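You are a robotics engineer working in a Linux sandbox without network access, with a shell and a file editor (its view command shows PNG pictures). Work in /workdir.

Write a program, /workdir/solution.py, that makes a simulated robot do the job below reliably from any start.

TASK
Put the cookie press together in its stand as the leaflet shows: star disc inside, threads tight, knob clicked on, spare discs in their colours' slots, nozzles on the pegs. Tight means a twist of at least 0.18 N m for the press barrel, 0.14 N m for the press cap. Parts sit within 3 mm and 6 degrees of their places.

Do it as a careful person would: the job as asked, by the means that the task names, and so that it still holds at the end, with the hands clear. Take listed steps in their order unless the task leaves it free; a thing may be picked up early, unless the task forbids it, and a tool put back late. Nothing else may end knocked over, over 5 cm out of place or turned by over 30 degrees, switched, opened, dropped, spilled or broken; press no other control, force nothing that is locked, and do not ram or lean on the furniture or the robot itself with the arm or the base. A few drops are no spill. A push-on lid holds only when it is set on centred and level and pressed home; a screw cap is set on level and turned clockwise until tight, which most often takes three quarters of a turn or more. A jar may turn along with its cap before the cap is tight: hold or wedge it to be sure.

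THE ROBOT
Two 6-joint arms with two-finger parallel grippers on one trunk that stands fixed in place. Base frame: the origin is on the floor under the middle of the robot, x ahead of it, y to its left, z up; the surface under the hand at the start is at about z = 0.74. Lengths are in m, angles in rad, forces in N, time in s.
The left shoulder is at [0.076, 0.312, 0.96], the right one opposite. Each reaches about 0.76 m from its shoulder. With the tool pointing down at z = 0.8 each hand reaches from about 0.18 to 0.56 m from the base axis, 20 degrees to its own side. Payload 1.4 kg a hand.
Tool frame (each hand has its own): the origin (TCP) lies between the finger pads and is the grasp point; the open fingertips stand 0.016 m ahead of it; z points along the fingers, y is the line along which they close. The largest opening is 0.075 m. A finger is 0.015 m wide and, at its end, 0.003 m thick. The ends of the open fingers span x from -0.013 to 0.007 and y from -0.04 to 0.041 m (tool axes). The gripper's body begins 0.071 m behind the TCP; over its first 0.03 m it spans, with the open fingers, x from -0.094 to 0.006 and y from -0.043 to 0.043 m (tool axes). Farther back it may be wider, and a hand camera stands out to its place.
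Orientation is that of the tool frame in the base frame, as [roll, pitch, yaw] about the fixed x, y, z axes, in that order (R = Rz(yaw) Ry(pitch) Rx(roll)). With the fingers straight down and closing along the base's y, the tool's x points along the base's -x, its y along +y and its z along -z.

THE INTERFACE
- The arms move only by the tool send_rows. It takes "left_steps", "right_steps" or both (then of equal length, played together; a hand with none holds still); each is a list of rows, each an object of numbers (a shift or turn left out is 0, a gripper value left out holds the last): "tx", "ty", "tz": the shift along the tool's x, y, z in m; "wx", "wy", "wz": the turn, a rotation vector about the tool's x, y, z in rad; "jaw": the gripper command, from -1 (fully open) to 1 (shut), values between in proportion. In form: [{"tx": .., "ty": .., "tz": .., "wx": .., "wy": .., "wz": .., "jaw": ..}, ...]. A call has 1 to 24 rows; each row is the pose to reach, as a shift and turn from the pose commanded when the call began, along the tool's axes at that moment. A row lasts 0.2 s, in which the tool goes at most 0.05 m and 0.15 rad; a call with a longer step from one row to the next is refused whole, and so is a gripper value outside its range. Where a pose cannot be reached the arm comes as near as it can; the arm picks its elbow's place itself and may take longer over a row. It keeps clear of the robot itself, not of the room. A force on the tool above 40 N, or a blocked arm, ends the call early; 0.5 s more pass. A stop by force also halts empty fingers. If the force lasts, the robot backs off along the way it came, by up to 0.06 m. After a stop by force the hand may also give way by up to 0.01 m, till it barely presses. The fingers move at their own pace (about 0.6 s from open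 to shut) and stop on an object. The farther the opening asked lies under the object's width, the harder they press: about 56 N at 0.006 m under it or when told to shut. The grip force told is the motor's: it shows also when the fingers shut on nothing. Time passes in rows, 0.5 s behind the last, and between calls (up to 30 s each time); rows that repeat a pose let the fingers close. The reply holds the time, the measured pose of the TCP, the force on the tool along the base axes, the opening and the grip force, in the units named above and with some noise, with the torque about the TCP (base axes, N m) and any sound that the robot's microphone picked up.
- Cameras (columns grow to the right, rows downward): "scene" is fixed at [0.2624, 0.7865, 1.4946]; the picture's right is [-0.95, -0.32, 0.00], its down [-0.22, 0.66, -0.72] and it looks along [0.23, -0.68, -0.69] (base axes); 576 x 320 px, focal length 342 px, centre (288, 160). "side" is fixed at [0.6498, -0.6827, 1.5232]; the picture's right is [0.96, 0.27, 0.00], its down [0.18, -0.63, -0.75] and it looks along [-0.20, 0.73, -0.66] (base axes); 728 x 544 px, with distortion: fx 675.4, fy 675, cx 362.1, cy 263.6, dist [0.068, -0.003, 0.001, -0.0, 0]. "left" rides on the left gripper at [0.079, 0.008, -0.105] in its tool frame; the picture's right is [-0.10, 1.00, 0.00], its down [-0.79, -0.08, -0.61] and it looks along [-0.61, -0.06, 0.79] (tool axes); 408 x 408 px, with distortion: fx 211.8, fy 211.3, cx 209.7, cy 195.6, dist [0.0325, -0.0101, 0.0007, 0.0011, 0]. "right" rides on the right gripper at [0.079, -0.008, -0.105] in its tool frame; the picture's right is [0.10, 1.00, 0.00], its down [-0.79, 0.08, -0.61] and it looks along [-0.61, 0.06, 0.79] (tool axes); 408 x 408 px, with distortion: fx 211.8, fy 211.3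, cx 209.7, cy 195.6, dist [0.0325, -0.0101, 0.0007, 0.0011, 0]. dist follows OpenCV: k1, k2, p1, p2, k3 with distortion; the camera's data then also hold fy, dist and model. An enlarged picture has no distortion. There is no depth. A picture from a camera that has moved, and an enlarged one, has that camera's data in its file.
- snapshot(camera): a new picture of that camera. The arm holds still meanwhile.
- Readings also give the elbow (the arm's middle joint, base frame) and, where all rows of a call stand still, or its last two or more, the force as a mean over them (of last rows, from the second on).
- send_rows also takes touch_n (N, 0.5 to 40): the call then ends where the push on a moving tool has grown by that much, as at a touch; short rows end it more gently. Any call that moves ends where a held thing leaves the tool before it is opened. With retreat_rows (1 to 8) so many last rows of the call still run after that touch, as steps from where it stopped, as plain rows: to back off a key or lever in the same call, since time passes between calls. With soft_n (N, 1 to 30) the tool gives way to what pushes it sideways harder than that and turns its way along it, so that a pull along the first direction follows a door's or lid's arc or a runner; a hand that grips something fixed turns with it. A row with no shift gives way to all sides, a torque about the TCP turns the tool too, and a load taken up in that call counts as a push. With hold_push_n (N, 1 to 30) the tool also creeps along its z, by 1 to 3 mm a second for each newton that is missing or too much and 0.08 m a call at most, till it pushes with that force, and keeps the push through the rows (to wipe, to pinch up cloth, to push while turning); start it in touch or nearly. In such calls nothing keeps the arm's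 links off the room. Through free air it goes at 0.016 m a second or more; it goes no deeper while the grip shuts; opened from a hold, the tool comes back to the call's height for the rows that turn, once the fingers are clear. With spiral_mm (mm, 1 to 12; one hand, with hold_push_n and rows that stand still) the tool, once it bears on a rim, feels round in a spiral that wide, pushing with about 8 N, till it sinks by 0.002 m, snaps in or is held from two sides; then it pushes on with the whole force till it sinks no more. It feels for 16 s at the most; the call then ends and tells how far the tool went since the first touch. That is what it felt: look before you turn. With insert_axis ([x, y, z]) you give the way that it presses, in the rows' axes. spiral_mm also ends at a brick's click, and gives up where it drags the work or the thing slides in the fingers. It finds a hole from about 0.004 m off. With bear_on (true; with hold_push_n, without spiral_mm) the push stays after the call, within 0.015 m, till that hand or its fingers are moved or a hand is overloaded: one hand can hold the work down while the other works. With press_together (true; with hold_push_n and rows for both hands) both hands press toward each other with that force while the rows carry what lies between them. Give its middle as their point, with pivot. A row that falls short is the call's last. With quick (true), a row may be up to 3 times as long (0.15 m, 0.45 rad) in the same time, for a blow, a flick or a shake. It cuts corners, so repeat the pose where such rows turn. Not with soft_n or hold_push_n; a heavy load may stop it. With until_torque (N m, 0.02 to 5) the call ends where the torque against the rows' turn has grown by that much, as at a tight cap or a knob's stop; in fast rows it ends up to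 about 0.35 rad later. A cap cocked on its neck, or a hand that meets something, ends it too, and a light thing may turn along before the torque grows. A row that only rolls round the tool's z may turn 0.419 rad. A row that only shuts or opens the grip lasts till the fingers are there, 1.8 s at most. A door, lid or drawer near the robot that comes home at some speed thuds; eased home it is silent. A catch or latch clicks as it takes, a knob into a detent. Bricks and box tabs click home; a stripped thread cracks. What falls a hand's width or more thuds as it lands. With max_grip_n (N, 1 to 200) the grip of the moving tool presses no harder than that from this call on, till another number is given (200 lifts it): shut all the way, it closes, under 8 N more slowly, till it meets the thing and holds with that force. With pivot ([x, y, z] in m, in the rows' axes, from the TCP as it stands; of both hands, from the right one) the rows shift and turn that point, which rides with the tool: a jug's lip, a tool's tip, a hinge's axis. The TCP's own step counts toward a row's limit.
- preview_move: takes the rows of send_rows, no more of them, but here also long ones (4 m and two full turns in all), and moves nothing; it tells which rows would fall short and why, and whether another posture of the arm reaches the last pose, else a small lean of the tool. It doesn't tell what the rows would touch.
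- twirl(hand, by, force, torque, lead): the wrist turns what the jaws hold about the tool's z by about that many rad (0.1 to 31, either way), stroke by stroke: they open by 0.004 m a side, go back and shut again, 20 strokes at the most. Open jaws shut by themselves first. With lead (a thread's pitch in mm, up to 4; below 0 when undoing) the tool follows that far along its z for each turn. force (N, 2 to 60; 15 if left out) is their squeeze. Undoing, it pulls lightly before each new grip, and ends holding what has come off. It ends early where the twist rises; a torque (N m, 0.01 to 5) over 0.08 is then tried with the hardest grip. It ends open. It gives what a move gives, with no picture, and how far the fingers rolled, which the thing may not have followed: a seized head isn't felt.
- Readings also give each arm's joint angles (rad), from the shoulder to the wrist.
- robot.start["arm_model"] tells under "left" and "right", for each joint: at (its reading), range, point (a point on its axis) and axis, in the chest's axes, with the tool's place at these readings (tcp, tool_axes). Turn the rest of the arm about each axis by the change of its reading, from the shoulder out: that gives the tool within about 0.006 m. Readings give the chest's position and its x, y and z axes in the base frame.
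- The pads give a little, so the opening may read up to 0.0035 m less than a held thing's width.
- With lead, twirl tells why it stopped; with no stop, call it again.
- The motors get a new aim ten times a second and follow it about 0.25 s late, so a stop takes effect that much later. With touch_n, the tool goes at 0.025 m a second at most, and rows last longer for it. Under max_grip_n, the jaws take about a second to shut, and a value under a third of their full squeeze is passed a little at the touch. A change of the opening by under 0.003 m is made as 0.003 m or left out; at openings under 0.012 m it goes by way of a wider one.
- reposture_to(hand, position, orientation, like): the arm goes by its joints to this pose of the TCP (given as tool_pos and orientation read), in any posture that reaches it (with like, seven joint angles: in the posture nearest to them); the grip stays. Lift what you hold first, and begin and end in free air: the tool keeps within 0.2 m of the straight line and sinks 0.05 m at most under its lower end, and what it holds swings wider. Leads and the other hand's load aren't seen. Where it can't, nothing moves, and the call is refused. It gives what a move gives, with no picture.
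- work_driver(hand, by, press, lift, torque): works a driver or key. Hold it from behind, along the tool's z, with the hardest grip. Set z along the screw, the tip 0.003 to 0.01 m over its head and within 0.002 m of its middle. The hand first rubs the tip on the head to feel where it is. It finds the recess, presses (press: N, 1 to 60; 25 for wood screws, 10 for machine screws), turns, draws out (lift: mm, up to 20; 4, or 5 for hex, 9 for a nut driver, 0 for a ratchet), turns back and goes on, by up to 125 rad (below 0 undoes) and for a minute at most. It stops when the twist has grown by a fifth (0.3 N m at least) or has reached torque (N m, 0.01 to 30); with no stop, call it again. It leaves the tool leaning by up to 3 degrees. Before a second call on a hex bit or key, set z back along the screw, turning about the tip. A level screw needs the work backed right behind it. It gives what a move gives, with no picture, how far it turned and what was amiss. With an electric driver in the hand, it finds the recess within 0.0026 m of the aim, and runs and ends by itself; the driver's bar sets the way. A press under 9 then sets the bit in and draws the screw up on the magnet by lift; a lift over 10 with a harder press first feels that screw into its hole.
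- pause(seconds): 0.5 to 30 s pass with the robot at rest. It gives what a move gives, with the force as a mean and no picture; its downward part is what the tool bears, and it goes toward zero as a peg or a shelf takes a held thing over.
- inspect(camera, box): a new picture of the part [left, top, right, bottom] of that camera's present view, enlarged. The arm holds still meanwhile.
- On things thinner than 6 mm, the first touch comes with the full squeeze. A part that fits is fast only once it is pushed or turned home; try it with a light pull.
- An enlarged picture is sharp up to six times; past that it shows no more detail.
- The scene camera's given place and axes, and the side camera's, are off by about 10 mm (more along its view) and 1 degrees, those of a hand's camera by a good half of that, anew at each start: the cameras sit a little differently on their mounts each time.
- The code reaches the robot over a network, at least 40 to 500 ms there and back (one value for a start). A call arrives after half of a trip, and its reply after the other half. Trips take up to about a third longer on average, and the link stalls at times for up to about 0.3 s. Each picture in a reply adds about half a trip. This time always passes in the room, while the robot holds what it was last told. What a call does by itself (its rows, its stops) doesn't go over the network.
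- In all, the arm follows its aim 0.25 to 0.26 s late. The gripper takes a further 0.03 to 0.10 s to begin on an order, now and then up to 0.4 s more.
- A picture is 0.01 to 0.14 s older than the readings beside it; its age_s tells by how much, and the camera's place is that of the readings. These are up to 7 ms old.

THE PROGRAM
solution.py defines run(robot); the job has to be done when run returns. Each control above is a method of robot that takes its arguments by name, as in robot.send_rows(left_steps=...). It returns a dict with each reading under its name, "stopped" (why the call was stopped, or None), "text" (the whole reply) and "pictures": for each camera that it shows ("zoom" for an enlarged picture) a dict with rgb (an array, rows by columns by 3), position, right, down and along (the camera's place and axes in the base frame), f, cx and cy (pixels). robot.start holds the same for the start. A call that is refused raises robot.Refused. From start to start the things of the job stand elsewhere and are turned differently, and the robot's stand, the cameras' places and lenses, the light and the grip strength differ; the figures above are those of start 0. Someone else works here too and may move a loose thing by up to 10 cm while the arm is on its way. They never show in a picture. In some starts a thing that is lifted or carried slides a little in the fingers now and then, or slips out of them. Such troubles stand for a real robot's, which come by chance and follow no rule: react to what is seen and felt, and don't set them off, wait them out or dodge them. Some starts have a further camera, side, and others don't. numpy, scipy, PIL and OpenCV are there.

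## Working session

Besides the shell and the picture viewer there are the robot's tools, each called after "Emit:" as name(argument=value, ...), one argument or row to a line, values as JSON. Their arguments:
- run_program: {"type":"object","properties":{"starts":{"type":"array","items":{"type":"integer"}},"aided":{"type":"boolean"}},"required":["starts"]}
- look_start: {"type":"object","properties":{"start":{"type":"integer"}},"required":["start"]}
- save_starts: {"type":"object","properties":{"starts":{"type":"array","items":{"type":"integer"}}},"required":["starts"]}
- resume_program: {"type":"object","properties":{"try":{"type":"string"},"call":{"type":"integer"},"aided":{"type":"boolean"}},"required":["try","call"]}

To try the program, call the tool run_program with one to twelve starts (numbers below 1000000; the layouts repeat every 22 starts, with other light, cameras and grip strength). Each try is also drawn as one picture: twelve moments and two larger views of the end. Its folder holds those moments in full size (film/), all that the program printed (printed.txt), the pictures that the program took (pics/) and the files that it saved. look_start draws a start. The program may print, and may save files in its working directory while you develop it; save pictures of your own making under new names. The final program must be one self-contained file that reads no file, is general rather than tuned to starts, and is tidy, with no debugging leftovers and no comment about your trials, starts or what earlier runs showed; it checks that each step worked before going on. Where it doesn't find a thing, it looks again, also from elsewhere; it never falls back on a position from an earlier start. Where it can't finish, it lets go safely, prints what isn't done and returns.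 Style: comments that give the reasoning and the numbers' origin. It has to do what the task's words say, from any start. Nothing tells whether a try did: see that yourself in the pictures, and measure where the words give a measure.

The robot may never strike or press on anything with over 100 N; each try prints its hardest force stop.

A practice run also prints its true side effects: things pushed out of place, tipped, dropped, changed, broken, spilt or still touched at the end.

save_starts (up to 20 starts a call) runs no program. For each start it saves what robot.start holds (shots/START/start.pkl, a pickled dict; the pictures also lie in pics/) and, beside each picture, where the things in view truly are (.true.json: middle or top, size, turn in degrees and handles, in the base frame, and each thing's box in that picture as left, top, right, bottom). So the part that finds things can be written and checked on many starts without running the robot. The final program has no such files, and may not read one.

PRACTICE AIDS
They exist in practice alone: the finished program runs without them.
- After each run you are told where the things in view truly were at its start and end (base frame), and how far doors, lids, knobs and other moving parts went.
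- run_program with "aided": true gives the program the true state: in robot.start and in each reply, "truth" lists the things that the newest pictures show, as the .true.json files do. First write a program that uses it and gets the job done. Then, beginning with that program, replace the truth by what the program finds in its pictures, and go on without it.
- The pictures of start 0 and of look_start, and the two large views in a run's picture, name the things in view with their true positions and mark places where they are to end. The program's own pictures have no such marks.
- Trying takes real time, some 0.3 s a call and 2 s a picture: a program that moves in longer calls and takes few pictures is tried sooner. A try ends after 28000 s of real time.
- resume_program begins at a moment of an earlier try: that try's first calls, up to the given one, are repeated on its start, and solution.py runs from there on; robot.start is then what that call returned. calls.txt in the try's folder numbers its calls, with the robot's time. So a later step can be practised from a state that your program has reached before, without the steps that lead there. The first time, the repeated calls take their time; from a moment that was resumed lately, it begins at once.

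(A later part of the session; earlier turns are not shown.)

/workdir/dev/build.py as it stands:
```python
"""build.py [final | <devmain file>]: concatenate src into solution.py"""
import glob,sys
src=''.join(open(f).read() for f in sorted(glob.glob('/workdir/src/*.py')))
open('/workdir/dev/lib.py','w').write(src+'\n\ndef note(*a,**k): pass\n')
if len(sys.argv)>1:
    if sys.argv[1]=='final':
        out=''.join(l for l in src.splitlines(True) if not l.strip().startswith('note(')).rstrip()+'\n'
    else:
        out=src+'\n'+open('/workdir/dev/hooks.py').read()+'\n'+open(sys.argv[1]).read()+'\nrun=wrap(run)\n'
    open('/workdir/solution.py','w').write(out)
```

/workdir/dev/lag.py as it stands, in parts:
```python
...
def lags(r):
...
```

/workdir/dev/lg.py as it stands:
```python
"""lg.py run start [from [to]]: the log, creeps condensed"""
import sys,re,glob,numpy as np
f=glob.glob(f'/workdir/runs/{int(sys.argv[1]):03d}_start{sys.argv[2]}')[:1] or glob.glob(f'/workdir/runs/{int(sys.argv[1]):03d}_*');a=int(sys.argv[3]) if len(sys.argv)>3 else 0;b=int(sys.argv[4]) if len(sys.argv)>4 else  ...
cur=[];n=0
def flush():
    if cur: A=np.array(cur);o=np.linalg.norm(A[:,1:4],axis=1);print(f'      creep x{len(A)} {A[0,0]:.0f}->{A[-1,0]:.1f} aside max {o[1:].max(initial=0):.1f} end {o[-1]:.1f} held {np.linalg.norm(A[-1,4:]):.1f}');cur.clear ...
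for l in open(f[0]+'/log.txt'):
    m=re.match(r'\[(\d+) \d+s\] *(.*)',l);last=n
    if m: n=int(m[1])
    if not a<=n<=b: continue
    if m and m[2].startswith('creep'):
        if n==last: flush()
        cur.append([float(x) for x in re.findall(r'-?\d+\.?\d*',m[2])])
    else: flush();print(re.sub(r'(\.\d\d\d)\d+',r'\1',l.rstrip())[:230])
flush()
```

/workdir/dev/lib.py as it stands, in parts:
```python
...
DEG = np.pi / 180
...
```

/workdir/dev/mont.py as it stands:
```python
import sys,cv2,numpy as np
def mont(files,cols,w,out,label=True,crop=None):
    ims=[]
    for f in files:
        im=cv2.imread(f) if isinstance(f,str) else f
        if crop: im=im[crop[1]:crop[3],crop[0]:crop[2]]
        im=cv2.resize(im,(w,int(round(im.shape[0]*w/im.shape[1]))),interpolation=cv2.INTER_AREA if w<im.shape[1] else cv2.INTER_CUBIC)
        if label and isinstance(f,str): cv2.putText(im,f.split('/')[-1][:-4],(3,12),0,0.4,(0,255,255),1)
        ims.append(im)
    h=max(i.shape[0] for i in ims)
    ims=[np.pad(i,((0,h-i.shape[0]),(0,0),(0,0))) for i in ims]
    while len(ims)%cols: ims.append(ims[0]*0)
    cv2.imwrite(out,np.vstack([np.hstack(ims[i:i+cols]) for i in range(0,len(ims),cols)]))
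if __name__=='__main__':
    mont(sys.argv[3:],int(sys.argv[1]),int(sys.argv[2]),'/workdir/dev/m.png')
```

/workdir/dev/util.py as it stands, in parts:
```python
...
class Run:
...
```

```bash
cd /workdir && python3 dev/lg.py 47 144 174 430 | cut -c1-200 | grep -v "found \|arrow \|stops so far: [0-9]*$" | head -120; cat dev/t44.py; sed -n 1,80p dev/util.py
```

```text
[174 234s] spot red disc 2 0.851 87 [-0.4 0.1 0.1 0.1 0. 0.2]
[174 234s] INSERTED red disc [0.4 0.5 0. 0.2 0. 0.1] heart [0.566, 0.079, 0.781] y-175 t90 | stand [0.48, 0.038, 0.756] y5 t0
[175 236s] CHECKPOINT blue disc
[175 236s] plan blue disc 2 R2/180 (0.56,0.03,t90)
[179 245s] spot blue disc 1 0.872 42 [ 7.8 -1. -0.2 0. -0. -2.9]
      creep x2 18->2.8 aside max 20.1 end 20.1 held 21.5
[182 250s] SETBACK blue disc the right arm is stretched out [<FrameSummary file solution.py, line 1005 in creep>, <FrameSummary file solution.py, line 967 in glide>, <FrameSummary file solution.py, li
[183 253s]    << send_rows stops so far: 1 | stopped in row 13 (right hand): the arm was blocked; the commanded pose is now the measured one
[183 253s] SETBACK survey the right arm was stopped: stopped in row 13 (right hand): the arm was blocked; the commanded pose is now the measured one [<FrameSummary file solution.py, line 1266 in go>, 
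[221 301s] CHECKPOINT blue disc
[221 301s] plan blue disc 2 R2/180 (0.56,0.03,t90)
[224 306s] spot blue disc 1 0.869 37 [10.7 0.9 0.1 -0. 0.2 -2.2]
      creep x1 16->15.9 aside max 0.0 end 8.5 held 0.0
      creep x1 11->10.9 aside max 0.0 end 0.6 held 0.9
      creep x1 5->5.3 aside max 0.0 end 2.3 held 0.0
      creep x1 6->6.1 aside max 0.0 end 3.1 held 0.6
      creep x1 -3->-2.9 aside max 0.0 end 4.7 held 0.0
      creep x1 2->2.5 aside max 0.0 end 3.6 held 3.1
      creep x1 -1->-1.4 aside max 0.0 end 8.6 held 5.3
      creep x1 -1->-1.1 aside max 0.0 end 8.7 held 5.4
      creep x1 -2->-2.2 aside max 0.0 end 8.0 held 4.7
      creep x1 -0->-0.5 aside max 0.0 end 9.5 held 4.4
      creep x1 -7->-7.3 aside max 0.0 end 1.0 held 2.0
[235 315s] spot blue disc 1 0.866 69 [ 4.7 0.4 0.4 -0. -1.1 -1. ]
[235 315s] SETBACK blue disc the right arm is stretched out [<FrameSummary file solution.py, line 1977 in seize>, <FrameSummary file solution.py, line 1960 in close_on>, <FrameSummary file solution.py
[273 365s] CHECKPOINT blue disc
[273 365s] plan blue disc 2 R2/180 (0.56,0.03,t90)
[276 370s] spot blue disc 1 0.794 44 [ 6.8 -1.1 -0.4 -0. 0.7 -2.6]
[276 370s] SETBACK blue disc the right arm is stretched out [<FrameSummary file solution.py, line 1977 in seize>, <FrameSummary file solution.py, line 1960 in close_on>, <FrameSummary file solution.py
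[314 421s] CHECKPOINT blue disc
[314 421s] plan blue disc 2 R2/180 (0.56,0.03,t90)
[317 426s] spot blue disc 1 0.952 39 [ 8.7 -1.4 -0.1 -0. -0.7 -2.9]
      creep x1 18->17.7 aside max 0.0 end 22.0 held 18.1
[320 431s]    << send_rows stops so far: 2, the hardest at 40 N | stopped in row 1 (right hand): the force on the tool passed its limit at 40 N (the readings are from after the stop); the commanded po
[320 431s] SETBACK blue disc the right arm was stopped: stopped in row 1 (right hand): the force on the tool passed its limit at 40 N (the readings are from after the stop); the commanded pose is now 
[321 432s]    << reposture_to stops so far: 2, the hardest at 40 N
[322 435s]    << send_rows stops so far: 2, the hardest at 40 N
[323 438s]    << send_rows stops so far: 2, the hardest at 40 N
[332 442s]    << send_rows stops so far: 2, the hardest at 40 N
[341 446s]    << send_rows stops so far: 2, the hardest at 40 N
[350 450s]    << send_rows stops so far: 2, the hardest at 40 N
[359 482s]    << pause stops so far: 2, the hardest at 40 N
[359 482s] CHECKPOINT blue disc
[359 482s] plan blue disc 2 R2/180 (0.56,0.03,t90)
[360 485s]    << send_rows stops so far: 2, the hardest at 40 N
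[361 487s]    << send_rows stops so far: 2, the hardest at 40 N
[362 487s] spot blue disc 1 0.967 44 [ 7.4 2. 0.2 -0. -0.5 -2.9]
[363 489s]    << send_rows stops so far: 2, the hardest at 40 N
[364 490s]    << send_rows stops so far: 2, the hardest at 40 N
      creep x1 17->16.8 aside max 0.0 end 7.3 held 3.2
[365 491s]    << send_rows stops so far: 2, the hardest at 40 N
      creep x1 14->14.0 aside max 0.0 end 6.1 held 0.6
[366 492s]    << send_rows stops so far: 2, the hardest at 40 N
      creep x1 -1->-1.2 aside max 0.0 end 5.5 held 0.6
[367 493s]    << send_rows stops so far: 2, the hardest at 40 N
      creep x1 6->5.8 aside max 0.0 end 0.2 held 0.0
[368 494s]    << send_rows stops so far: 2, the hardest at 40 N
      creep x1 -1->-0.9 aside max 0.0 end 1.8 held 0.0
[369 495s]    << send_rows stops so far: 2, the hardest at 40 N
      creep x1 5->4.6 aside max 0.0 end 1.1 held 0.0
[370 495s]    << send_rows stops so far: 2, the hardest at 40 N
      creep x1 -2->-2.2 aside max 0.0 end 0.7 held 0.0
[371 495s] spot blue disc 1 0.871 44 [ 4.2 -0.1 0. 0. 0.3 0.2]
      creep x1 23->22.7 aside max 0.0 end 5.1 held 0.0
[372 496s]    << send_rows stops so far: 2, the hardest at 40 N
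      creep x1 27->26.9 aside max 0.0 end 0.7 held 0.0
[373 497s]    << send_rows stops so far: 2, the hardest at 40 N
      creep x1 20->20.1 aside max 0.0 end 0.4 held 0.0
[374 498s]    << send_rows stops so far: 2, the hardest at 40 N
      creep x1 7->7.0 aside max 0.0 end 5.1 held 0.0
[375 499s]    << send_rows stops so far: 2, the hardest at 40 N
      creep x1 23->22.7 aside max 0.0 end 10.0 held 8.1
[375 499s] SETBACK blue disc the fingers met something at the blue disc [<FrameSummary file solution.py, line 2352 in bring>, <FrameSummary file solution.py, line 1981 in take>, <FrameSummary file sol
[376 502s]    << send_rows stops so far: 2, the hardest at 40 N
[377 505s]    << send_rows stops so far: 2, the hardest at 40 N
[386 509s]    << send_rows stops so far: 2, the hardest at 40 N
[395 513s]    << send_rows stops so far: 2, the hardest at 40 N
[404 516s]    << send_rows stops so far: 2, the hardest at 40 N
[413 551s]    << send_rows stops so far: 2, the hardest at 40 N
[422 557s]    << send_rows stops so far: 2, the hardest at 40 N
[423 576s]    << pause stops so far: 2, the hardest at 40 N
[423 576s] CHECKPOINT blue disc
[423 576s] plan blue disc 2 R2/180 (0.56,0.03,t90)
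[424 580s]    << send_rows stops so far: 2, the hardest at 40 N
[425 580s] spot blue disc 1 0.93 65 [ 4.3 1.6 0.6 0. -1.9 -2. ]
      creep x1 17->17.0 aside max 0.0 end 4.0 held 0.8
[426 581s]    << send_rows stops so far: 2, the hardest at 40 N
      creep x1 10->9.5 aside max 0.0 end 3.2 held 0.0
[427 581s]    << send_rows stops so far: 2, the hardest at 40 N
      creep x1 4->4.2 aside max 0.0 end 0.8 held 0.0
[428 582s]    << send_rows stops so far: 2, the hardest at 40 N
      creep x1 2->1.9 aside max 0.0 end 0.8 held 0.0
[429 583s]    << send_rows stops so far: 2, the hardest at 40 N
      creep x1 0->0.1 aside max 0.0 end 0.3 held 0.0
[430 583s] spot blue disc 1 0.952 70 [ 0.8 0.1 0.3 0. -0. -0.1]
from lag import *
np.set_printoptions(precision=1,suppress=True,linewidth=200)
r=Run(eval(sys.argv[1]));a,b=int(sys.argv[2]),int(sys.argv[3]);side=sys.argv[4];L={e['n']:e for e in lags(r) if e['side']==side}
for n,name,k,o in r.log[a-1:b]:
    if n in L: print(n,'t%.1f'%o['t'],'aim',L[n]['P'][:3,3]*1000,'read',np.array(o[side+'_tool_pos'])*1000,'lag',(L[n]['aim']-L[n]['q'])/DEG,'w',o[side+'_gripper_width'])
    elif n in r.byn and r.byn[n]['side']==side: print(n,'    pic',np.array(r.byn[n]['readings'][side+'_tool_pos'])*1000)
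import sys,os,glob,json,pickle,time
sys.path.insert(0,'/workdir/dev')
os.system('python3 /workdir/dev/build.py')
import lib
from lib import *
from mont import mont
from summ import truth
np.set_printoptions(precision=3,suppress=True,linewidth=200)
def picture(f):
    c={k:(np.array(v) if isinstance(v,list) else v) for k,v in json.load(open(f[:-4]+'.json')).items()}
    im=cv2.imread(f)[...,::-1]
    if 'dist' in c:
        K=np.array([[c['f'],0,c['cx']-.5],[0,c.get('fy',c['f']),c['cy']-.5],[0,0,1]]);K2=K.copy();K2[1,1]=c['f']
        m=cv2.initUndistortRectifyMap(K,c['dist'].astype(float),None,K2,im.shape[1::-1],cv2.CV_32FC1);im=cv2.remap(im,*m,cv2.INTER_CUBIC,borderMode=cv2.BORDER_REPLICATE)
    c['rgb']=im;return c
def draw(v,things,k=2,others=(),gamma=.8,crop=None):
    im=cv2.resize((255*(v.rgb[...,::-1]/255.)**gamma).astype(np.uint8),None,fx=k,fy=k,interpolation=cv2.INTER_CUBIC)
    for t in things:
        for u in Trace(v,t,[o for o in others if o is not t]).pixels: cv2.circle(im,tuple(np.round(((u+.5)*k-.5)*16).astype(int)),int(8*k),(255,0,255),-1,cv2.LINE_AA,4)
    if crop is not None:
        u=(v.project(things[0].middle)*k).astype(int);r=int(crop*v.scale(things[0].middle)*k);im=cv2.getRectSubPix(im,(2*r,2*r),(float(u[0]),float(u[1])))
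    return im
def rundir(n): return glob.glob(f'/workdir/runs/{int(n[0]):03d}_start{n[1]}' if isinstance(n,tuple) else f'/workdir/runs/{int(n):03d}_*')[0]
class Fake:
    class Refused(Exception): pass
    def __init__(s,start): s.start=start
class Run:
    def __init__(s,n):
        s.dir=rundir(n);s.__dict__.update(pickle.load(open(s.dir+'/log.pkl','rb')));s.no=int(s.dir.split('start')[-1].split('_')[0])
        s.start=(s.extra or {}).get('start',s.start);s.readings=dict(s.start);s.arms={h:Arm(Fake(s.start),h,s.readings) for h in('left','right')};s.byn={v['n']:v for v in s.views}
    def view(s,r,own=True):
        if not isinstance(r,dict): r=s.byn[r]
        a=s.arms[r['side']];s.readings.update(r['readings'])
        if own: a.model.set_errors(r['errors']);a.model.mount=r['mount'];a.model.base=r.get('base',a.model.base)
        v=View(dict(rgb=cv2.imdecode(r['rgb'],1),f=r['f'],cx=r['c'][0],cy=r['c'][1]),a.model.camera(a.q),[*a.body()[:2],a.palm_front()]);v.rec=r;v.arm=a;return v
def offline(folder,n):
    """the job as it stood at a checkpoint"""
    src=open('/workdir/dev/hooks.py').read();ns=vars(lib);ns['pickle']=pickle;exec(src[src.index("exec(open"):],ns)
    return ns['restore'](Fake(None),folder,n)
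```

```bash
cd /workdir/dev && cat lag.py | head -40; cat > t60.py <<'E'
from lag import *
np.set_printoptions(precision=1,suppress=True,linewidth=220)
r=Run(eval(sys.argv[1]));side=sys.argv[2];L={e['n']:e for e in lags(r) if e['side']==side}
for rng in sys.argv[3:]:
  a,b=map(int,rng.split('-'));print('--')
  for n,name,k,o in r.log[a-1:b]:
    if n in L: print(n,'t%.1f'%o['t'],len(k.get(side+'_steps',[])),'aim',L[n]['P'][:3,3]*1000,'read',np.array(o[side+'_tool_pos'])*1000,'qaim',L[n]['aim']/DEG,'lag',(L[n]['aim']-L[n]['q'])/DEG,'F',np.array(o[side+'_wrist_force']))
    elif n in r.byn and r.byn[n]['side']==side: print(n,'    pic',np.array(r.byn[n]['readings'][side+'_tool_pos'])*1000)
E
OPENBLAS_NUM_THREADS=1 python3 t60.py "(47,144)" right 108-124 176-184 222-236 315-323 360-377 424-445
```

```text
from util import *
def lags(r):
    aim={};out=[]
    for n,name,k,o in r.log:
        if name=='reposture_to':
            P=shift(*k['position']);P[:3,:3]=Rotation.from_euler('xyz',k['orientation']).as_matrix();aim[k['hand']]=P;sides=[k['hand']]
        elif name=='send_rows':
            sides=[s for s in('left','right') if s+'_steps' in k]
            for s in sides:
                row=k[s+'_steps'][-1]
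                if s not in aim: aim[s]=r.arms[s].model.chain(r.arms[s].aim)[-1]
                aim[s]=aim[s]@nudge(np.eye(4),[row.get(x,0) for x in('tx','ty','tz','wx','wy','wz')])
        else: continue
        for s in sides:
            r.readings.update(o);a=r.arms[s];out.append(dict(n=n,name=name,side=s,aim=a.model.unchain(aim[s]),q=a.q,P=aim[s].copy(),rows=len(k.get(s+'_steps',[])),o=o,k=k))
    return out
if __name__=='__main__':
    r=Run(eval(sys.argv[1]));a,b=int(sys.argv[2]),int(sys.argv[3]);prev={}
    np.set_printoptions(precision=2,suppress=True,linewidth=220)
    for e in lags(r):
        p=prev.get(e['side'],e);prev[e['side']]=e
        if a<=e['n']<=b: print(e['n'],e['side'][0],e['rows'],'daim',(e['aim']-p['aim'])/DEG,'dq',(e['q']-p['q'])/DEG,'lag',(e['aim']-e['q'])/DEG,'F',np.array(e['o'][e['side']+'_wrist_force']))
--
109 t179.6 16 aim [ 515.1 -312.2  836. ] read [ 514.2 -313.3  840.2] qaim [-7.6 41.6 81.4 51.1 88.6 83.1] lag [ 0.2  0.8 -0.4 -0.   0.2  0.3] F [ 2.  -1.   0.2]
110     pic [ 514.2 -313.3  840.2]
111 t180.7 2 aim [ 511.2 -310.9  827.4] read [ 513.5 -312.1  833. ] qaim [-7.5 41.4 83.8 48.9 88.6 83.2] lag [ 0.2  0.5  0.4 -0.2  0.1  0.3] F [-2.  -0.2  1. ]
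112 t181.5 1 aim [ 510.8 -310.8  822. ] read [ 512.7 -312.   828.6] qaim [-7.4 41.8 84.5 47.8 88.6 83.2] lag [ 0.2  0.8  0.1 -0.2  0.1  0.2] F [ 1.1 -0.1  0.7]
113 t182.3 1 aim [ 511.  -310.6  819. ] read [ 513.3 -312.   825.9] qaim [-7.4 42.1 84.7 47.3 88.6 83.2] lag [ 0.2  0.8  0.2 -0.2  0.1  0.2] F [-0.1  0.3  1.5]
114 t183.0 1 aim [ 510.9 -310.6  817.4] read [ 513.1 -312.4  824.4] qaim [-7.4 42.2 84.8 47.  88.6 83.2] lag [ 0.2  0.8  0.2 -0.2  0.1  0.2] F [-0.3  0.3  2.3]
115     pic [ 513.1 -312.4  824.4]
116 t184.1 1 aim [ 510.9 -310.6  813.4] read [ 512.8 -312.   819.3] qaim [-7.4 42.6 85.2 46.3 88.6 83.3] lag [ 0.2  0.7  0.1 -0.1  0.1  0.2] F [-2.   0.1  1. ]
117 t184.9 1 aim [ 510.9 -310.5  809.4] read [ 513.3 -311.7  816.2] qaim [-7.4 42.9 85.5 45.6 88.6 83.3] lag [ 0.2  0.8  0.2 -0.1  0.1  0.2] F [ 1.7 -1.2  0.8]
118 t185.7 1 aim [ 510.8 -310.5  805.4] read [ 513.3 -311.9  812.3] qaim [-7.4 43.3 85.9 44.9 88.6 83.3] lag [ 0.2  0.8  0.3 -0.2  0.1  0.2] F [ 0.1 -0.1  0.8]
119 t186.5 1 aim [ 510.7 -310.4  801.4] read [ 512.6 -311.8  808.4] qaim [-7.4 43.7 86.2 44.2 88.6 83.3] lag [ 0.2  0.9  0.1 -0.2  0.1  0.2] F [-3.2 -0.5  1.9]
120 t187.3 1 aim [ 510.8 -310.4  797.4] read [ 513.1 -311.5  803.3] qaim [-7.4 44.1 86.5 43.5 88.6 83.3] lag [ 0.2  0.7  0.2 -0.1  0.1  0.2] F [-2.3  0.1  0.3]
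121 t188.1 1 aim [ 510.7 -310.4  794.4] read [ 513.5 -311.6  800.2] qaim [-7.4 44.4 86.7 43.  88.6 83.3] lag [ 0.2  0.6  0.4 -0.2  0.1  0.2] F [-0.3 -0.6  1.4]
122 t190.1 1 aim [ 510.7 -310.4  794.4] read [ 512.6 -311.8  799. ] qaim [-7.4 44.4 86.7 43.  88.6 83.3] lag [ 0.2  0.5  0.2 -0.1  0.   0.2] F [-1.6 -0.5  0.3]
123 t191.1 2 aim [ 510.7 -310.4  794.4] read [ 512.6 -311.8  799. ] qaim [-7.4 44.4 86.7 43.  88.6 83.3] lag [ 0.2  0.5  0.2 -0.1  0.   0.2] F [-2.8 -0.9  1.2]
124 t192.9 6 aim [ 516.9 -312.7  834.1] read [ 513.3 -312.8  823.4] qaim [-7.6 42.1 80.9 51.1 88.6 83.1] lag [ 0.1 -1.3 -0.2  0.1  0.   0. ] F [ 0.9  0.1 -1.9]
--
177 t243.5 17 aim [ 589.7 -307.2  833.6] read [ 591.3 -305.2  840.4] qaim [  3.4  63.8  40.5  70.8  88.2 -88. ] lag [-0.3  1.  -0.5  0.4 -0.3 -0.4] F [-2.2  0.3  0.5]
178 t245.2 6 aim [ 589.7 -307.2  833.6] read [ 591.3 -305.3  840.3] qaim [  3.4  63.8  40.5  70.8  88.2 -88. ] lag [-0.3  1.  -0.5  0.4 -0.4 -0.4] F [-3.2 -0.2  0.1]
179     pic [ 591.3 -305.3  840.3]
180 t247.0 5 aim [ 597.1 -308.1  833.1] read [ 615.9 -305.4  839.1] qaim [  3.2  69.7  29.   76.3  88.2 -84.9] lag [-0.2  1.5 -2.1  5.6  0.   0.6] F [-9.7 -1.3 -1. ]
181 t248.8 6 aim [ 597.1 -308.1  833.1] read [ 620.3 -305.3  842.4] qaim [  3.2  69.7  29.   76.3  88.2 -84.9] lag [-0.2  1.3 -1.1  5.8 -0.   0.6] F [-6.2 -0.4 -1.1]
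182 t249.6 1 aim [ 598.6 -308.7  833. ] read [ 617.5 -306.8  826.3] qaim [  3.2  70.9  26.5  77.6  88.2 -85. ] lag [-0.2  1.9 -6.   8.8 -0.2  0.5] F [-31.4  -2.2  -3.8]
183 t253.4 13 aim [ 301.2 -412.8 1071.7] read [ 300.5 -411.4 1078.1] qaim [-29.1  -5.6  88.5  80.3  74.8 -35.8] lag [-0.5 -0.3  1.9 -1.6 -0.4  0.5] F [ 1.5 -1.1  1.9]
--
222 t304.6 14 aim [ 592.4 -305.6  834. ] read [ 593.  -307.5  836.1] qaim [  3.7  65.9  36.3  73.3  88.6 -88.3] lag [ 0.3  0.6 -0.6  0.5  0.3 -0.4] F [-7.7 -0.7  0.9]
223 t306.3 6 aim [ 592.4 -305.6  834. ] read [ 593.1 -307.   838.6] qaim [  3.7  65.9  36.3  73.3  88.6 -88.3] lag [ 0.2  0.7 -0.3  0.2  0.2 -0.4] F [-6.7 -0.4 -1.3]
224     pic [ 593.1 -307.   838.6]
225 t307.5 2 aim [ 595.8 -304.4  830.3] read [ 601.6 -305.   834. ] qaim [  3.8  67.9  33.2  74.4  88.6 -88.2] lag [ 0.2  0.7 -0.7  1.8  0.3 -0.3] F [-6.9 -0.5 -1. ]
226 t308.5 2 aim [ 595.8 -304.4  823.7] read [ 598.7 -304.9  828. ] qaim [  3.8  67.8  34.9  72.7  88.6 -88.2] lag [ 0.1  0.   0.9 -0.1  0.2 -0.3] F [ 2.  -0.3  1.1]
227 t309.2 1 aim [ 598.1 -306.   823. ] read [ 604.  -305.3  829.2] qaim [  3.6  69.2  32.4  73.9  88.6 -88.4] lag [ 0.   1.1 -0.9  1.7  0.2 -0.4] F [-6.3  0.3 -0.5]
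228 t310.0 1 aim [ 596.8 -304.3  822. ] read [ 596.2 -305.2  819.4] qaim [  3.8  68.4  34.1  72.9  88.6 -88.2] lag [ 0.1 -0.2 -0.2  0.2  0.1 -0.2] F [7.8 1.  1.2]
229 t310.8 1 aim [ 599.5 -304.2  819.8] read [ 604.2 -304.3  825.5] qaim [  3.8  70.2  31.1  74.2  88.6 -88.2] lag [ 0.1  1.7 -2.3  2.4  0.1 -0.2] F [-8.8 -0.5 -0.6]
230 t311.6 1 aim [ 600.5 -305.9  817.3] read [ 609.1 -305.1  821.8] qaim [  3.6  70.8  30.5  74.2  88.6 -88.4] lag [ 0.   1.2 -1.5  2.9  0.1 -0.4] F [-6.2  0.3 -0.7]
231 t312.3 1 aim [ 600.1 -304.   818.2] read [ 609.2 -304.3  822.1] qaim [  3.8  70.6  30.6  74.2  88.6 -88.2] lag [ 0.1  1.  -1.4  2.9  0.1 -0.2] F [-8.1 -1.2 -1.3]
232 t313.2 1 aim [ 600.2 -305.   818.4] read [ 608.5 -305.8  820.8] qaim [  3.7  70.6  30.7  74.2  88.6 -88.3] lag [ 0.2  0.8 -1.3  2.8  0.2 -0.3] F [-6.4 -0.1 -0.7]
233 t314.0 1 aim [ 599.9 -303.3  818.9] read [ 610.  -303.7  822.7] qaim [  3.9  70.5  30.7  74.3  88.6 -88.1] lag [ 0.2  0.7 -0.7  2.7  0.2 -0.1] F [1.7 0.1 0.1]
234 t314.9 1 aim [ 598.2 -305.4  823.2] read [ 601.7 -304.9  815.2] qaim [  3.7  69.3  32.1  74.1  88.6 -88.3] lag [ 0.  -0.7 -0.3  1.7  0.2 -0.3] F [ 8.1  0.3 -0.9]
235     pic [ 601.7 -304.9  815.2]
236 t318.5 14 aim [ 301.2 -412.8 1071.7] read [ 302.3 -412.7 1074.8] qaim [-29.1  -5.6  88.4  80.3  74.8 -35.8] lag [-0.4 -0.3  1.1 -0.6 -0.4  0.2] F [ 2.4 -1.5  2.8]
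--
315 t424.6 14 aim [ 592.7 -305.3  834.9] read [ 590.4 -307.2  835.9] qaim [  3.7  65.1  37.6  72.3  88.7 -88.2] lag [ 0.3  1.1 -1.8  0.7  0.4 -0.3] F [-7.2  0.5  0.2]
316 t426.4 6 aim [ 592.7 -305.3  834.9] read [ 592.3 -306.9  838.5] qaim [  3.7  65.1  37.6  72.3  88.7 -88.2] lag [ 0.3  1.1 -1.3  0.7  0.4 -0.3] F [-6.5 -0.4 -0.4]
317     pic [ 592.3 -306.9  838.5]
318 t428.0 4 aim [ 597.9 -308.6  834.5] read [ 617.6 -307.5  841.4] qaim [  3.3  69.7  28.7  76.4  88.7 -85.1] lag [ 0.1  1.6 -2.1  5.7  0.4  0.4] F [-10.1  -1.1  -1.9]
319 t429.7 6 aim [ 597.9 -308.6  834.5] read [ 619.9 -306.6  842.8] qaim [  3.3  69.7  28.7  76.4  88.7 -85.1] lag [ 0.   1.4 -1.6  5.9  0.4  0.4] F [-7.  -0.9 -2.1]
320 t431.0 1 aim [ 600.6 -306.5  834.4] read [ 620.1 -307.8  821.2] qaim [  3.6  72.5  23.1  79.2  88.7 -84.9] lag [ 0.1  2.8 -9.2 11.4 -0.4  0.5] F [-1.7  0.3 -2.6]
321 t431.8 0 aim [ 620.  -307.8  821.3] read [ 618.1 -307.7  814.4] qaim [  3.4  69.7  32.3  67.8  89.1 -85.3] lag [-0.  -0.5 -0.5  0.3  0.  -0.1] F [8.  1.1 0. ]
322 t435.0 13 aim [ 301.2 -412.8 1071.7] read [ 300.6 -413.  1072.8] qaim [-29.1  -5.6  88.5  80.3  74.8 -35.8] lag [-0.2 -0.3  0.7 -0.7 -0.4  0.4] F [ 2.3 -1.4  2.4]
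--
360 t485.3 13 aim [ 592.2 -305.8  834.4] read [ 587.2 -309.   834.6] qaim [  3.7  64.1  39.9  70.7  88.7 -88.2] lag [ 0.4  1.4 -2.6  0.8  0.4 -0.4] F [-2.8 -0.6 -0.9]
361 t487.1 6 aim [ 592.2 -305.8  834.4] read [ 592.8 -308.2  840.8] qaim [  3.7  64.1  39.9  70.7  88.7 -88.2] lag [ 0.4  1.4 -1.2  0.7  0.4 -0. ] F [-4.6  0.  -0.8]
362     pic [ 592.8 -308.2  840.8]
363 t488.6 4 aim [ 596.3 -303.6  834.3] read [ 602.7 -304.6  838.6] qaim [  3.9  68.1  31.9  74.7  88.7 -84.7] lag [ 0.2  1.2 -1.6  2.4  0.1  0.2] F [-8.5 -1.3  0.3]
364 t490.4 6 aim [ 596.3 -303.6  834.3] read [ 604.2 -304.3  840.3] qaim [  3.9  68.1  31.9  74.7  88.7 -84.7] lag [ 0.2  1.2 -1.2  2.4  0.1  0.3] F [-7.1 -1.  -0.3]
365 t491.1 1 aim [ 595.1 -303.3  832.1] read [ 603.1 -304.3  837.3] qaim [  3.9  67.3  34.1  73.3  88.7 -84.7] lag [ 0.2 -0.1  1.2  0.8  0.1  0.4] F [ 1.2 -1.1  0.9]
366 t492.1 2 aim [ 592.  -303.   828.9] read [ 591.9 -304.4  820.9] qaim [  4.   65.5  38.3  70.9  88.7 -84.6] lag [ 0.2 -1.8  1.8 -0.8  0.1  0.2] F [ 5.8  0.3 -0.4]
367 t492.9 1 aim [ 595.4 -302.8  823.7] read [ 596.9 -304.1  828.6] qaim [  4.   67.3  35.9  71.5  88.7 -84.6] lag [ 0.2  0.7 -0.3  0.2  0.1  0.2] F [-4.9 -0.4  0.3]
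368 t493.7 1 aim [ 594.9 -302.8  820.1] read [ 595.4 -304.3  821.6] qaim [  4.   67.   37.2  70.4  88.7 -84.6] lag [ 0.2 -0.1  0.5 -0.4  0.1  0.3] F [-3.5 -0.9  0.2]
369 t494.6 1 aim [ 596.7 -302.5  821.4] read [ 598.2 -303.9  827.4] qaim [  4.   68.   35.   71.7  88.7 -84.6] lag [ 0.2  1.  -0.7  0.4  0.1  0.2] F [-7.8 -2.   0.4]
370 t495.4 1 aim [ 595.9 -302.6  818.6] read [ 596.4 -303.9  820.3] qaim [  4.   67.6  36.5  70.6  88.7 -84.6] lag [ 0.2 -0.1  0.6 -0.5  0.1  0.2] F [ 3.  -0.5  1.5]
371     pic [ 596.4 -303.9  820.3]
372 t496.4 1 aim [ 599.8 -304.2  817.9] read [ 601.  -304.4  824.8] qaim [  3.8  69.9  32.   72.7  88.6 -84.8] lag [ 0.1  1.7 -1.9  1.1  0.1  0.1] F [-8.9 -0.8 -0.8]
373 t497.1 1 aim [ 599.4 -302.6  813.3] read [ 601.3 -303.7  817.9] qaim [  4.   69.7  33.6  71.4  88.7 -84.6] lag [ 0.2  0.2  0.6 -0.3  0.1  0.2] F [5.  0.1 1.3]
374 t497.9 1 aim [ 599.4 -302.4  809.6] read [ 596.4 -304.   804.2] qaim [  4.   69.7  34.4  70.6  88.7 -84.6] lag [ 0.2 -0.5 -0.1 -0.3  0.1  0.2] F [4.7 1.1 0.2]
375 t498.7 1 aim [ 603.5 -303.8  810.1] read [ 611.2 -303.5  821.3] qaim [  3.8  72.6  28.6  73.6  88.6 -84.8] lag [ 0.1  2.7 -3.   3.1  0.1  0. ] F [-8.9 -0.7  0. ]
376 t501.9 13 aim [ 301.2 -412.8 1071.7] read [ 298.8 -411.5 1073.4] qaim [-29.1  -5.6  88.4  80.3  74.8 -35.8] lag [-0.1 -0.4  1.  -1.5 -0.1  0.3] F [ 2.  -1.   1.8]
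--
424 t579.5 13 aim [ 587.9 -305.7  835. ] read [ 586.6 -308.4  840.6] qaim [  3.8  57.8  52.1  62.   88.8 -87.5] lag [ 0.4  1.6 -1.8  1.   0.4 -0.4] F [-2.5 -1.5  0.7]
425     pic [ 586.6 -308.4  840.6]
426 t580.6 2 aim [ 586.2 -303.5  827.1] read [ 585.5 -305.   832.9] qaim [  4.   57.6  54.3  60.   88.8 -87.3] lag [ 0.3  1.  -0.5 -0.1  0.3 -0.2] F [-2.6 -0.9  0.7]
427 t581.4 1 aim [ 589.7 -303.   824.4] read [ 589.1 -305.3  827.9] qaim [  4.1  58.9  52.4  60.5  88.8 -87.3] lag [ 0.3  1.  -1.1  0.5  0.3 -0.2] F [-7.4 -1.   0. ]
428 t582.2 1 aim [ 590.6 -302.7  821.4] read [ 590.1 -304.7  825.6] qaim [  4.1  59.3  52.2  60.3  88.9 -87.2] lag [ 0.3  0.9 -0.7  0.2  0.3 -0.1] F [-3.5  0.5  0. ]
429 t583.0 1 aim [ 589.1 -302.6  820.4] read [ 589.7 -304.4  823.7] qaim [  4.1  58.9  53.4  59.6  88.9 -87.2] lag [ 0.3  0.3  0.3 -0.3  0.3 -0.1] F [ 1.7 -0.9 -0.1]
430     pic [ 589.7 -304.4  823.7]
431 t584.3 3 aim [ 589.  -304.7  842.8] read [ 585.8 -305.1  831.8] qaim [  3.9  55.4  55.   59.2  88.9 -84.8] lag [ 0.1 -1.3  0.1 -0.3  0.2  0.2] F [ 2.9  0.1 -1.1]
432 t585.2 1 aim [ 592.8 -302.5  835.7] read [ 594.1 -303.6  838.8] qaim [  4.1  57.   53.6  58.9  88.9 -84.6] lag [ 0.2  0.3  0.1 -0.   0.2  0.2] F [-3.4 -0.7  0.7]
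433 t586.0 1 aim [ 588.5 -304.6  839.9] read [ 586.2 -304.5  830.7] qaim [  3.9  55.3  55.8  58.4  88.9 -84.8] lag [ 0.  -1.3  0.5 -0.5  0.2 -0. ] F [ 5.  -0.6 -0.8]
434 t586.8 1 aim [ 592.1 -304.5  832.5] read [ 591.  -305.8  834.3] qaim [  3.9  56.9  54.7  58.1  88.9 -84.8] lag [ 0.2  0.3 -0.1 -0.3  0.2 -0. ] F [-8.2 -1.3 -0.4]
435 t587.5 1 aim [ 589.5 -302.2  831.9] read [ 587.9 -303.9  827.8] qaim [  4.2  56.1  56.2  57.3  88.9 -84.6] lag [ 0.2 -0.6  0.3 -0.5  0.3  0.2] F [ 3.   0.  -0.6]
436 t588.3 1 aim [ 590.1 -304.   825.1] read [ 589.  -304.7  823.8] qaim [  4.   56.6  56.9  56.1  88.9 -84.8] lag [ 0.1 -0.3  0.3 -0.5  0.2  0. ] F [2.1 0.5 0.9]
437 t589.1 1 aim [ 590.1 -302.4  819.2] read [ 590.2 -303.5  821.3] qaim [  4.1  56.9  57.6  55.1  88.9 -84.6] lag [ 0.2  0.1  0.4 -0.5  0.3  0.1] F [2.9 0.1 1. ]
438 t589.9 1 aim [ 590.4 -304.   815.2] read [ 591.5 -303.9  819.2] qaim [  4.   57.2  57.9  54.4  88.9 -84.8] lag [ 0.1  0.3  0.3 -0.3  0.2  0. ] F [ 2.7  0.6 -0.1]
439 t590.6 1 aim [ 589.9 -304.2  811.2] read [ 590.8 -304.2  815.9] qaim [  3.9  57.3  58.6  53.6  88.9 -84.8] lag [ 0.1  0.3  0.5 -0.6  0.2 -0. ] F [0.4 0.2 1.2]
440 t591.4 1 aim [ 590.  -303.7  807.2] read [ 591.1 -303.5  812.5] qaim [  4.   57.7  59.   52.9  88.9 -84.7] lag [ 0.1  0.5  0.2 -0.3  0.2 -0.1] F [ 2.5 -0.8  0.8]
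441 t592.2 1 aim [ 590.1 -304.3  803.2] read [ 592.  -304.3  810.6] qaim [  3.9  57.9  59.4  52.3  88.9 -84.8] lag [ 0.1  0.7  0.3 -0.4  0.2 -0. ] F [ 0.4 -1.   1.7]
442 t593.0 1 aim [ 589.5 -302.7  799.1] read [ 592.4 -303.5  808. ] qaim [  4.1  58.1  60.   51.5  88.9 -84.6] lag [ 0.2  0.8  0.5 -0.4  0.3  0.1] F [3.  0.  0.9]
443 t593.7 1 aim [ 589.  -304.3  795.1] read [ 590.6 -304.5  802.3] qaim [  3.9  58.2  60.7  50.6  88.9 -84.8] lag [ 0.1  0.8  0.2 -0.3  0.2  0. ] F [ 0.5 -0.7  0.1]
444 t594.5 1 aim [ 589.2 -302.7  792.5] read [ 589.2 -304.   798.1] qaim [  4.1  58.5  60.8  50.3  88.9 -84.6] lag [ 0.2  0.6  0.1 -0.6  0.2  0.1] F [-3.1 -1.   1.3]
445 t595.3 1 aim [ 592.7 -303.9  795.8] read [ 593.2 -304.2  800.5] qaim [  3.9  59.3  58.5  51.8  88.9 -84.8] lag [ 0.1  0.7 -0.2 -0.   0.2  0. ] F [-5.3 -0.4 -0.2]
```

```bash
cd /workdir/dev && cat mock.py all.sh; cat > t61.py <<'E'
from lag import *
import re
np.set_printoptions(precision=1,suppress=True,linewidth=220)
for d in sorted(glob.glob('/workdir/runs/04[3457]_*')):
    if not os.path.exists(d+'/log.pkl'): continue
    b=os.path.basename(d);no=int(b.split('start')[1].split('_')[0]);r=Run((int(b[:3]),no))
    steps=[(int(m.group(1)),m.group(2)) for m in re.finditer(r'\[(\d+) \d+s\] CHECKPOINT (.*)',open(d+'/printed.txt').read())]
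    out={}
    for n,name,k,o in r.log:
        if name!='send_rows': continue
        for s in('left','right'):
            if s+'_steps' in k and len(k[s+'_steps'])<=2:
                st=[x for m,x in steps if m<=n]
                if st: out.setdefault(st[-1],[]).append(o[s+'_joint angles'][3]/DEG)
    print(b,'L',no%22,{k:(round(min(v)),sum(x<50 for x in v)) for k,v in out.items() if min(v)<50})
E
OPENBLAS_NUM_THREADS=1 python3 t61.py
```

```text
"""mock.py layouts...: the whole job on a kinematic stand-in, to find planning faults"""
from util import *
import traceback
exec(open('world.py').read());exec(open('world.py').read(),vars(lib))
np.set_printoptions(precision=1,suppress=True,linewidth=200)
OUT=[];V=int(os.environ.get('V',0))
def note(*a,**k):
    if a[0]=='SETBACK': OUT.append(f'SETBACK {a[2]} '+'>'.join(f.name for f in a[3][-3:]))
    elif a[0]=='plan':
        if a[2]>2.6 or V: OUT.append(f'{a[1]} {a[2]:.1f} '+' '.join(a[3:-1]))
    elif a[0] in('POOR','HIT') or a[0]=='sweep' and (V or a[1]>1): OUT.append(' '.join(f'{x:.1f}' if isinstance(x,float) else str(x) for x in a))
lib.note=note;lib.tr=lambda *a:'';lib.fresh=lambda *a:'';lib.checkpoint=lambda j,s:globals().__setitem__('STEP',s);lib.traceback=traceback
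Arm.q=property(lambda s:s.__dict__.get('_q',s.reading('joint angles')[JOINTS]));Arm.width=property(lambda s:s.__dict__.get('_w',OPEN))
ROWS=[0]
def send(s,aims,width=None,**o):
    if np.isnan(aims).any(): raise Setback('stretched')
    aims=np.array(aims);ROWS[0]+=len(aims)+2.5
    if (aims<s.model.limits[:,0]-.01).any() or (aims>s.model.limits[:,1]+.01).any(): raise Setback('limit')
    for aim in aims: s.aim,s.lag=aim,(s.lag+aim-s.aim).clip(-FRICTION,FRICTION)
    s._q=s.aim-s.lag
    if width is not None and not o.get('max_grip_n',200)<200: s._w=width
Arm.send=send
def pin(s):
    s.aim,s.aim_known,s.lag=s.q,True,np.zeros(6)
Arm.relax=pin
Arm.grip=lambda s,f:setattr(s,'_w',s._w-PLAY if s._w<OPEN else .05)
def spot(s,arms,thing,freedom,margin=0,points=None,**k):
    n=[]
    for a in arms:
        v=a.field();v.blockers=[*a.body()[:2],a.palm_front(),*s.bench.other(a).body()];n.append(Trace(v,thing,s.bench.beside(thing.name)).count)
    if sum(n)<25 or V and min(n)<20: note('POOR',STEP,thing.name,n,traceback.extract_stack()[-2].name)
    if sum(n)<6: raise Setback('unseen '+thing.name)
    return thing
Eyes.spot=spot
_rg=Eyes.register
def register(s,arm,point,landmark=None):
    a=s.in_sight(arm,s.bench.things['stand']);b=landmark and s.in_sight(arm,s.bench.things[landmark])
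    if not a or landmark and not b: note('POOR',STEP,'H' if arm.held else 'w','S' if a else '-','L' if b else '-',traceback.extract_stack()[-2].name[:2])
    return _rg(s,arm,point,landmark)
Eyes.register=register
_lu=Hands.line_up
def line_up(s,arm,*a):
    r=_lu(s,arm,*a)
    if len(s.eyes.watching(arm.load))<2: note('POOR',STEP,'one watcher',[(a.side,bool(a.held),round(np.linalg.norm(a.field().eye-arm.load.middle),3),a.field().project(arm.load.middle)) for a in s.bench.arms],show(hold_of(arm)))
    return r
Hands.line_up=line_up
def press(s,arm,tool,point,seat): arm.send([arm.model.solve(tool)]);arm._q=arm.aim;return True
Hands.press=press
def stroke(s,arm,path,limit=np.inf): arm.send(leading(path));return [0.]*(len(path)//2-1)+[9. if np.isfinite(limit) else 0]
Hands.stroke=stroke
def arrow_from(s,barrel,side):
    arm=s.bench.face(barrel,lambda sights:3*sights@side);d=arm.field().eye-barrel.middle;OUT.append(f'arrow {arm.side[0]} {angle_between(d,side)/DEG:.0f}deg {np.linalg.norm(d):.2f}');s.bench.park(arm)
    s.n=getattr(s,'n',0)+1;return s.n==4
Eyes.arrow_from=arrow_from
def setup(s,seed=0):
    job=Job(Fake(pickle.load(open(f'../shots/{s}/start.pkl','rb'))));b=job.bench;b.things=true_things(truth(s));b.explored=True;job.take_stock=lambda:None;job.arrow=1-int(os.environ.get('A',0))
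    b.things['leaflet']=Thing('leaflet',LEAFLET,shift(*b.things['stand'].middle[:2]+(.255,0),TABLE))
    r=np.random.default_rng(s+100*seed)
    if seed:
        for a in b.arms: a.model.set_errors(r.normal(0,.6,22)*Kinematics.DOUBT)
    if r.random()<.5: b.things['barrel']=upended(b.things['barrel'])
    return job
if __name__=='__main__':
  for s in map(int,sys.argv[1:]):
    t0=time.time();OUT.clear();ROWS[0]=0;job=setup(s,int(os.environ.get('S',0)));lib.PATIENCE=1
    import io,contextlib
    with contextlib.redirect_stdout(io.StringIO()) as f: job.run()
    print(s,f'{time.time()-t0:.0f}s',f.getvalue().split('\n')[-2][:60].replace('The cookie press is put together.','ok'),'|',' | '.join(OUT),flush=True)
#!/bin/bash
cd /workdir/dev; python3 mock.py 0 1 2 3 4 5 6 7 8 9 10 > /tmp/a.txt 2>&1 & sleep 2; python3 mock.py 11 12 13 14 15 16 17 18 19 20 21 > /tmp/b.txt 2>&1; wait; cat /tmp/a.txt /tmp/b.txt | cut -c1-${W:-900}
043_start110 L 0 {}
043_start111 L 1 {}
043_start112 L 2 {}
043_start113 L 3 {}
043_start114 L 4 {}
043_start115 L 5 {}
043_start116 L 6 {}
043_start117 L 7 {}
044_start111 L 1 {}
044_start118 L 8 {}
044_start119 L 9 {}
044_start120 L 10 {}
044_start121 L 11 {}
044_start122 L 12 {}
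044_start123 L 13 {}
044_start124 L 14 {}
045_start123 L 13 {}
045_start125 L 15 {}
045_start126 L 16 {}
045_start127 L 17 {}
045_start128 L 18 {}
045_start129 L 19 {}
045_start130 L 20 {}
045_start131 L 21 {}
047_start140 L 8 {}
047_start141 L 9 {}
047_start142 L 10 {}
047_start143 L 11 {}
047_start144 L 12 {}
047_start145 L 13 {}
047_start146 L 14 {}
047_start147 L 15 {}
```

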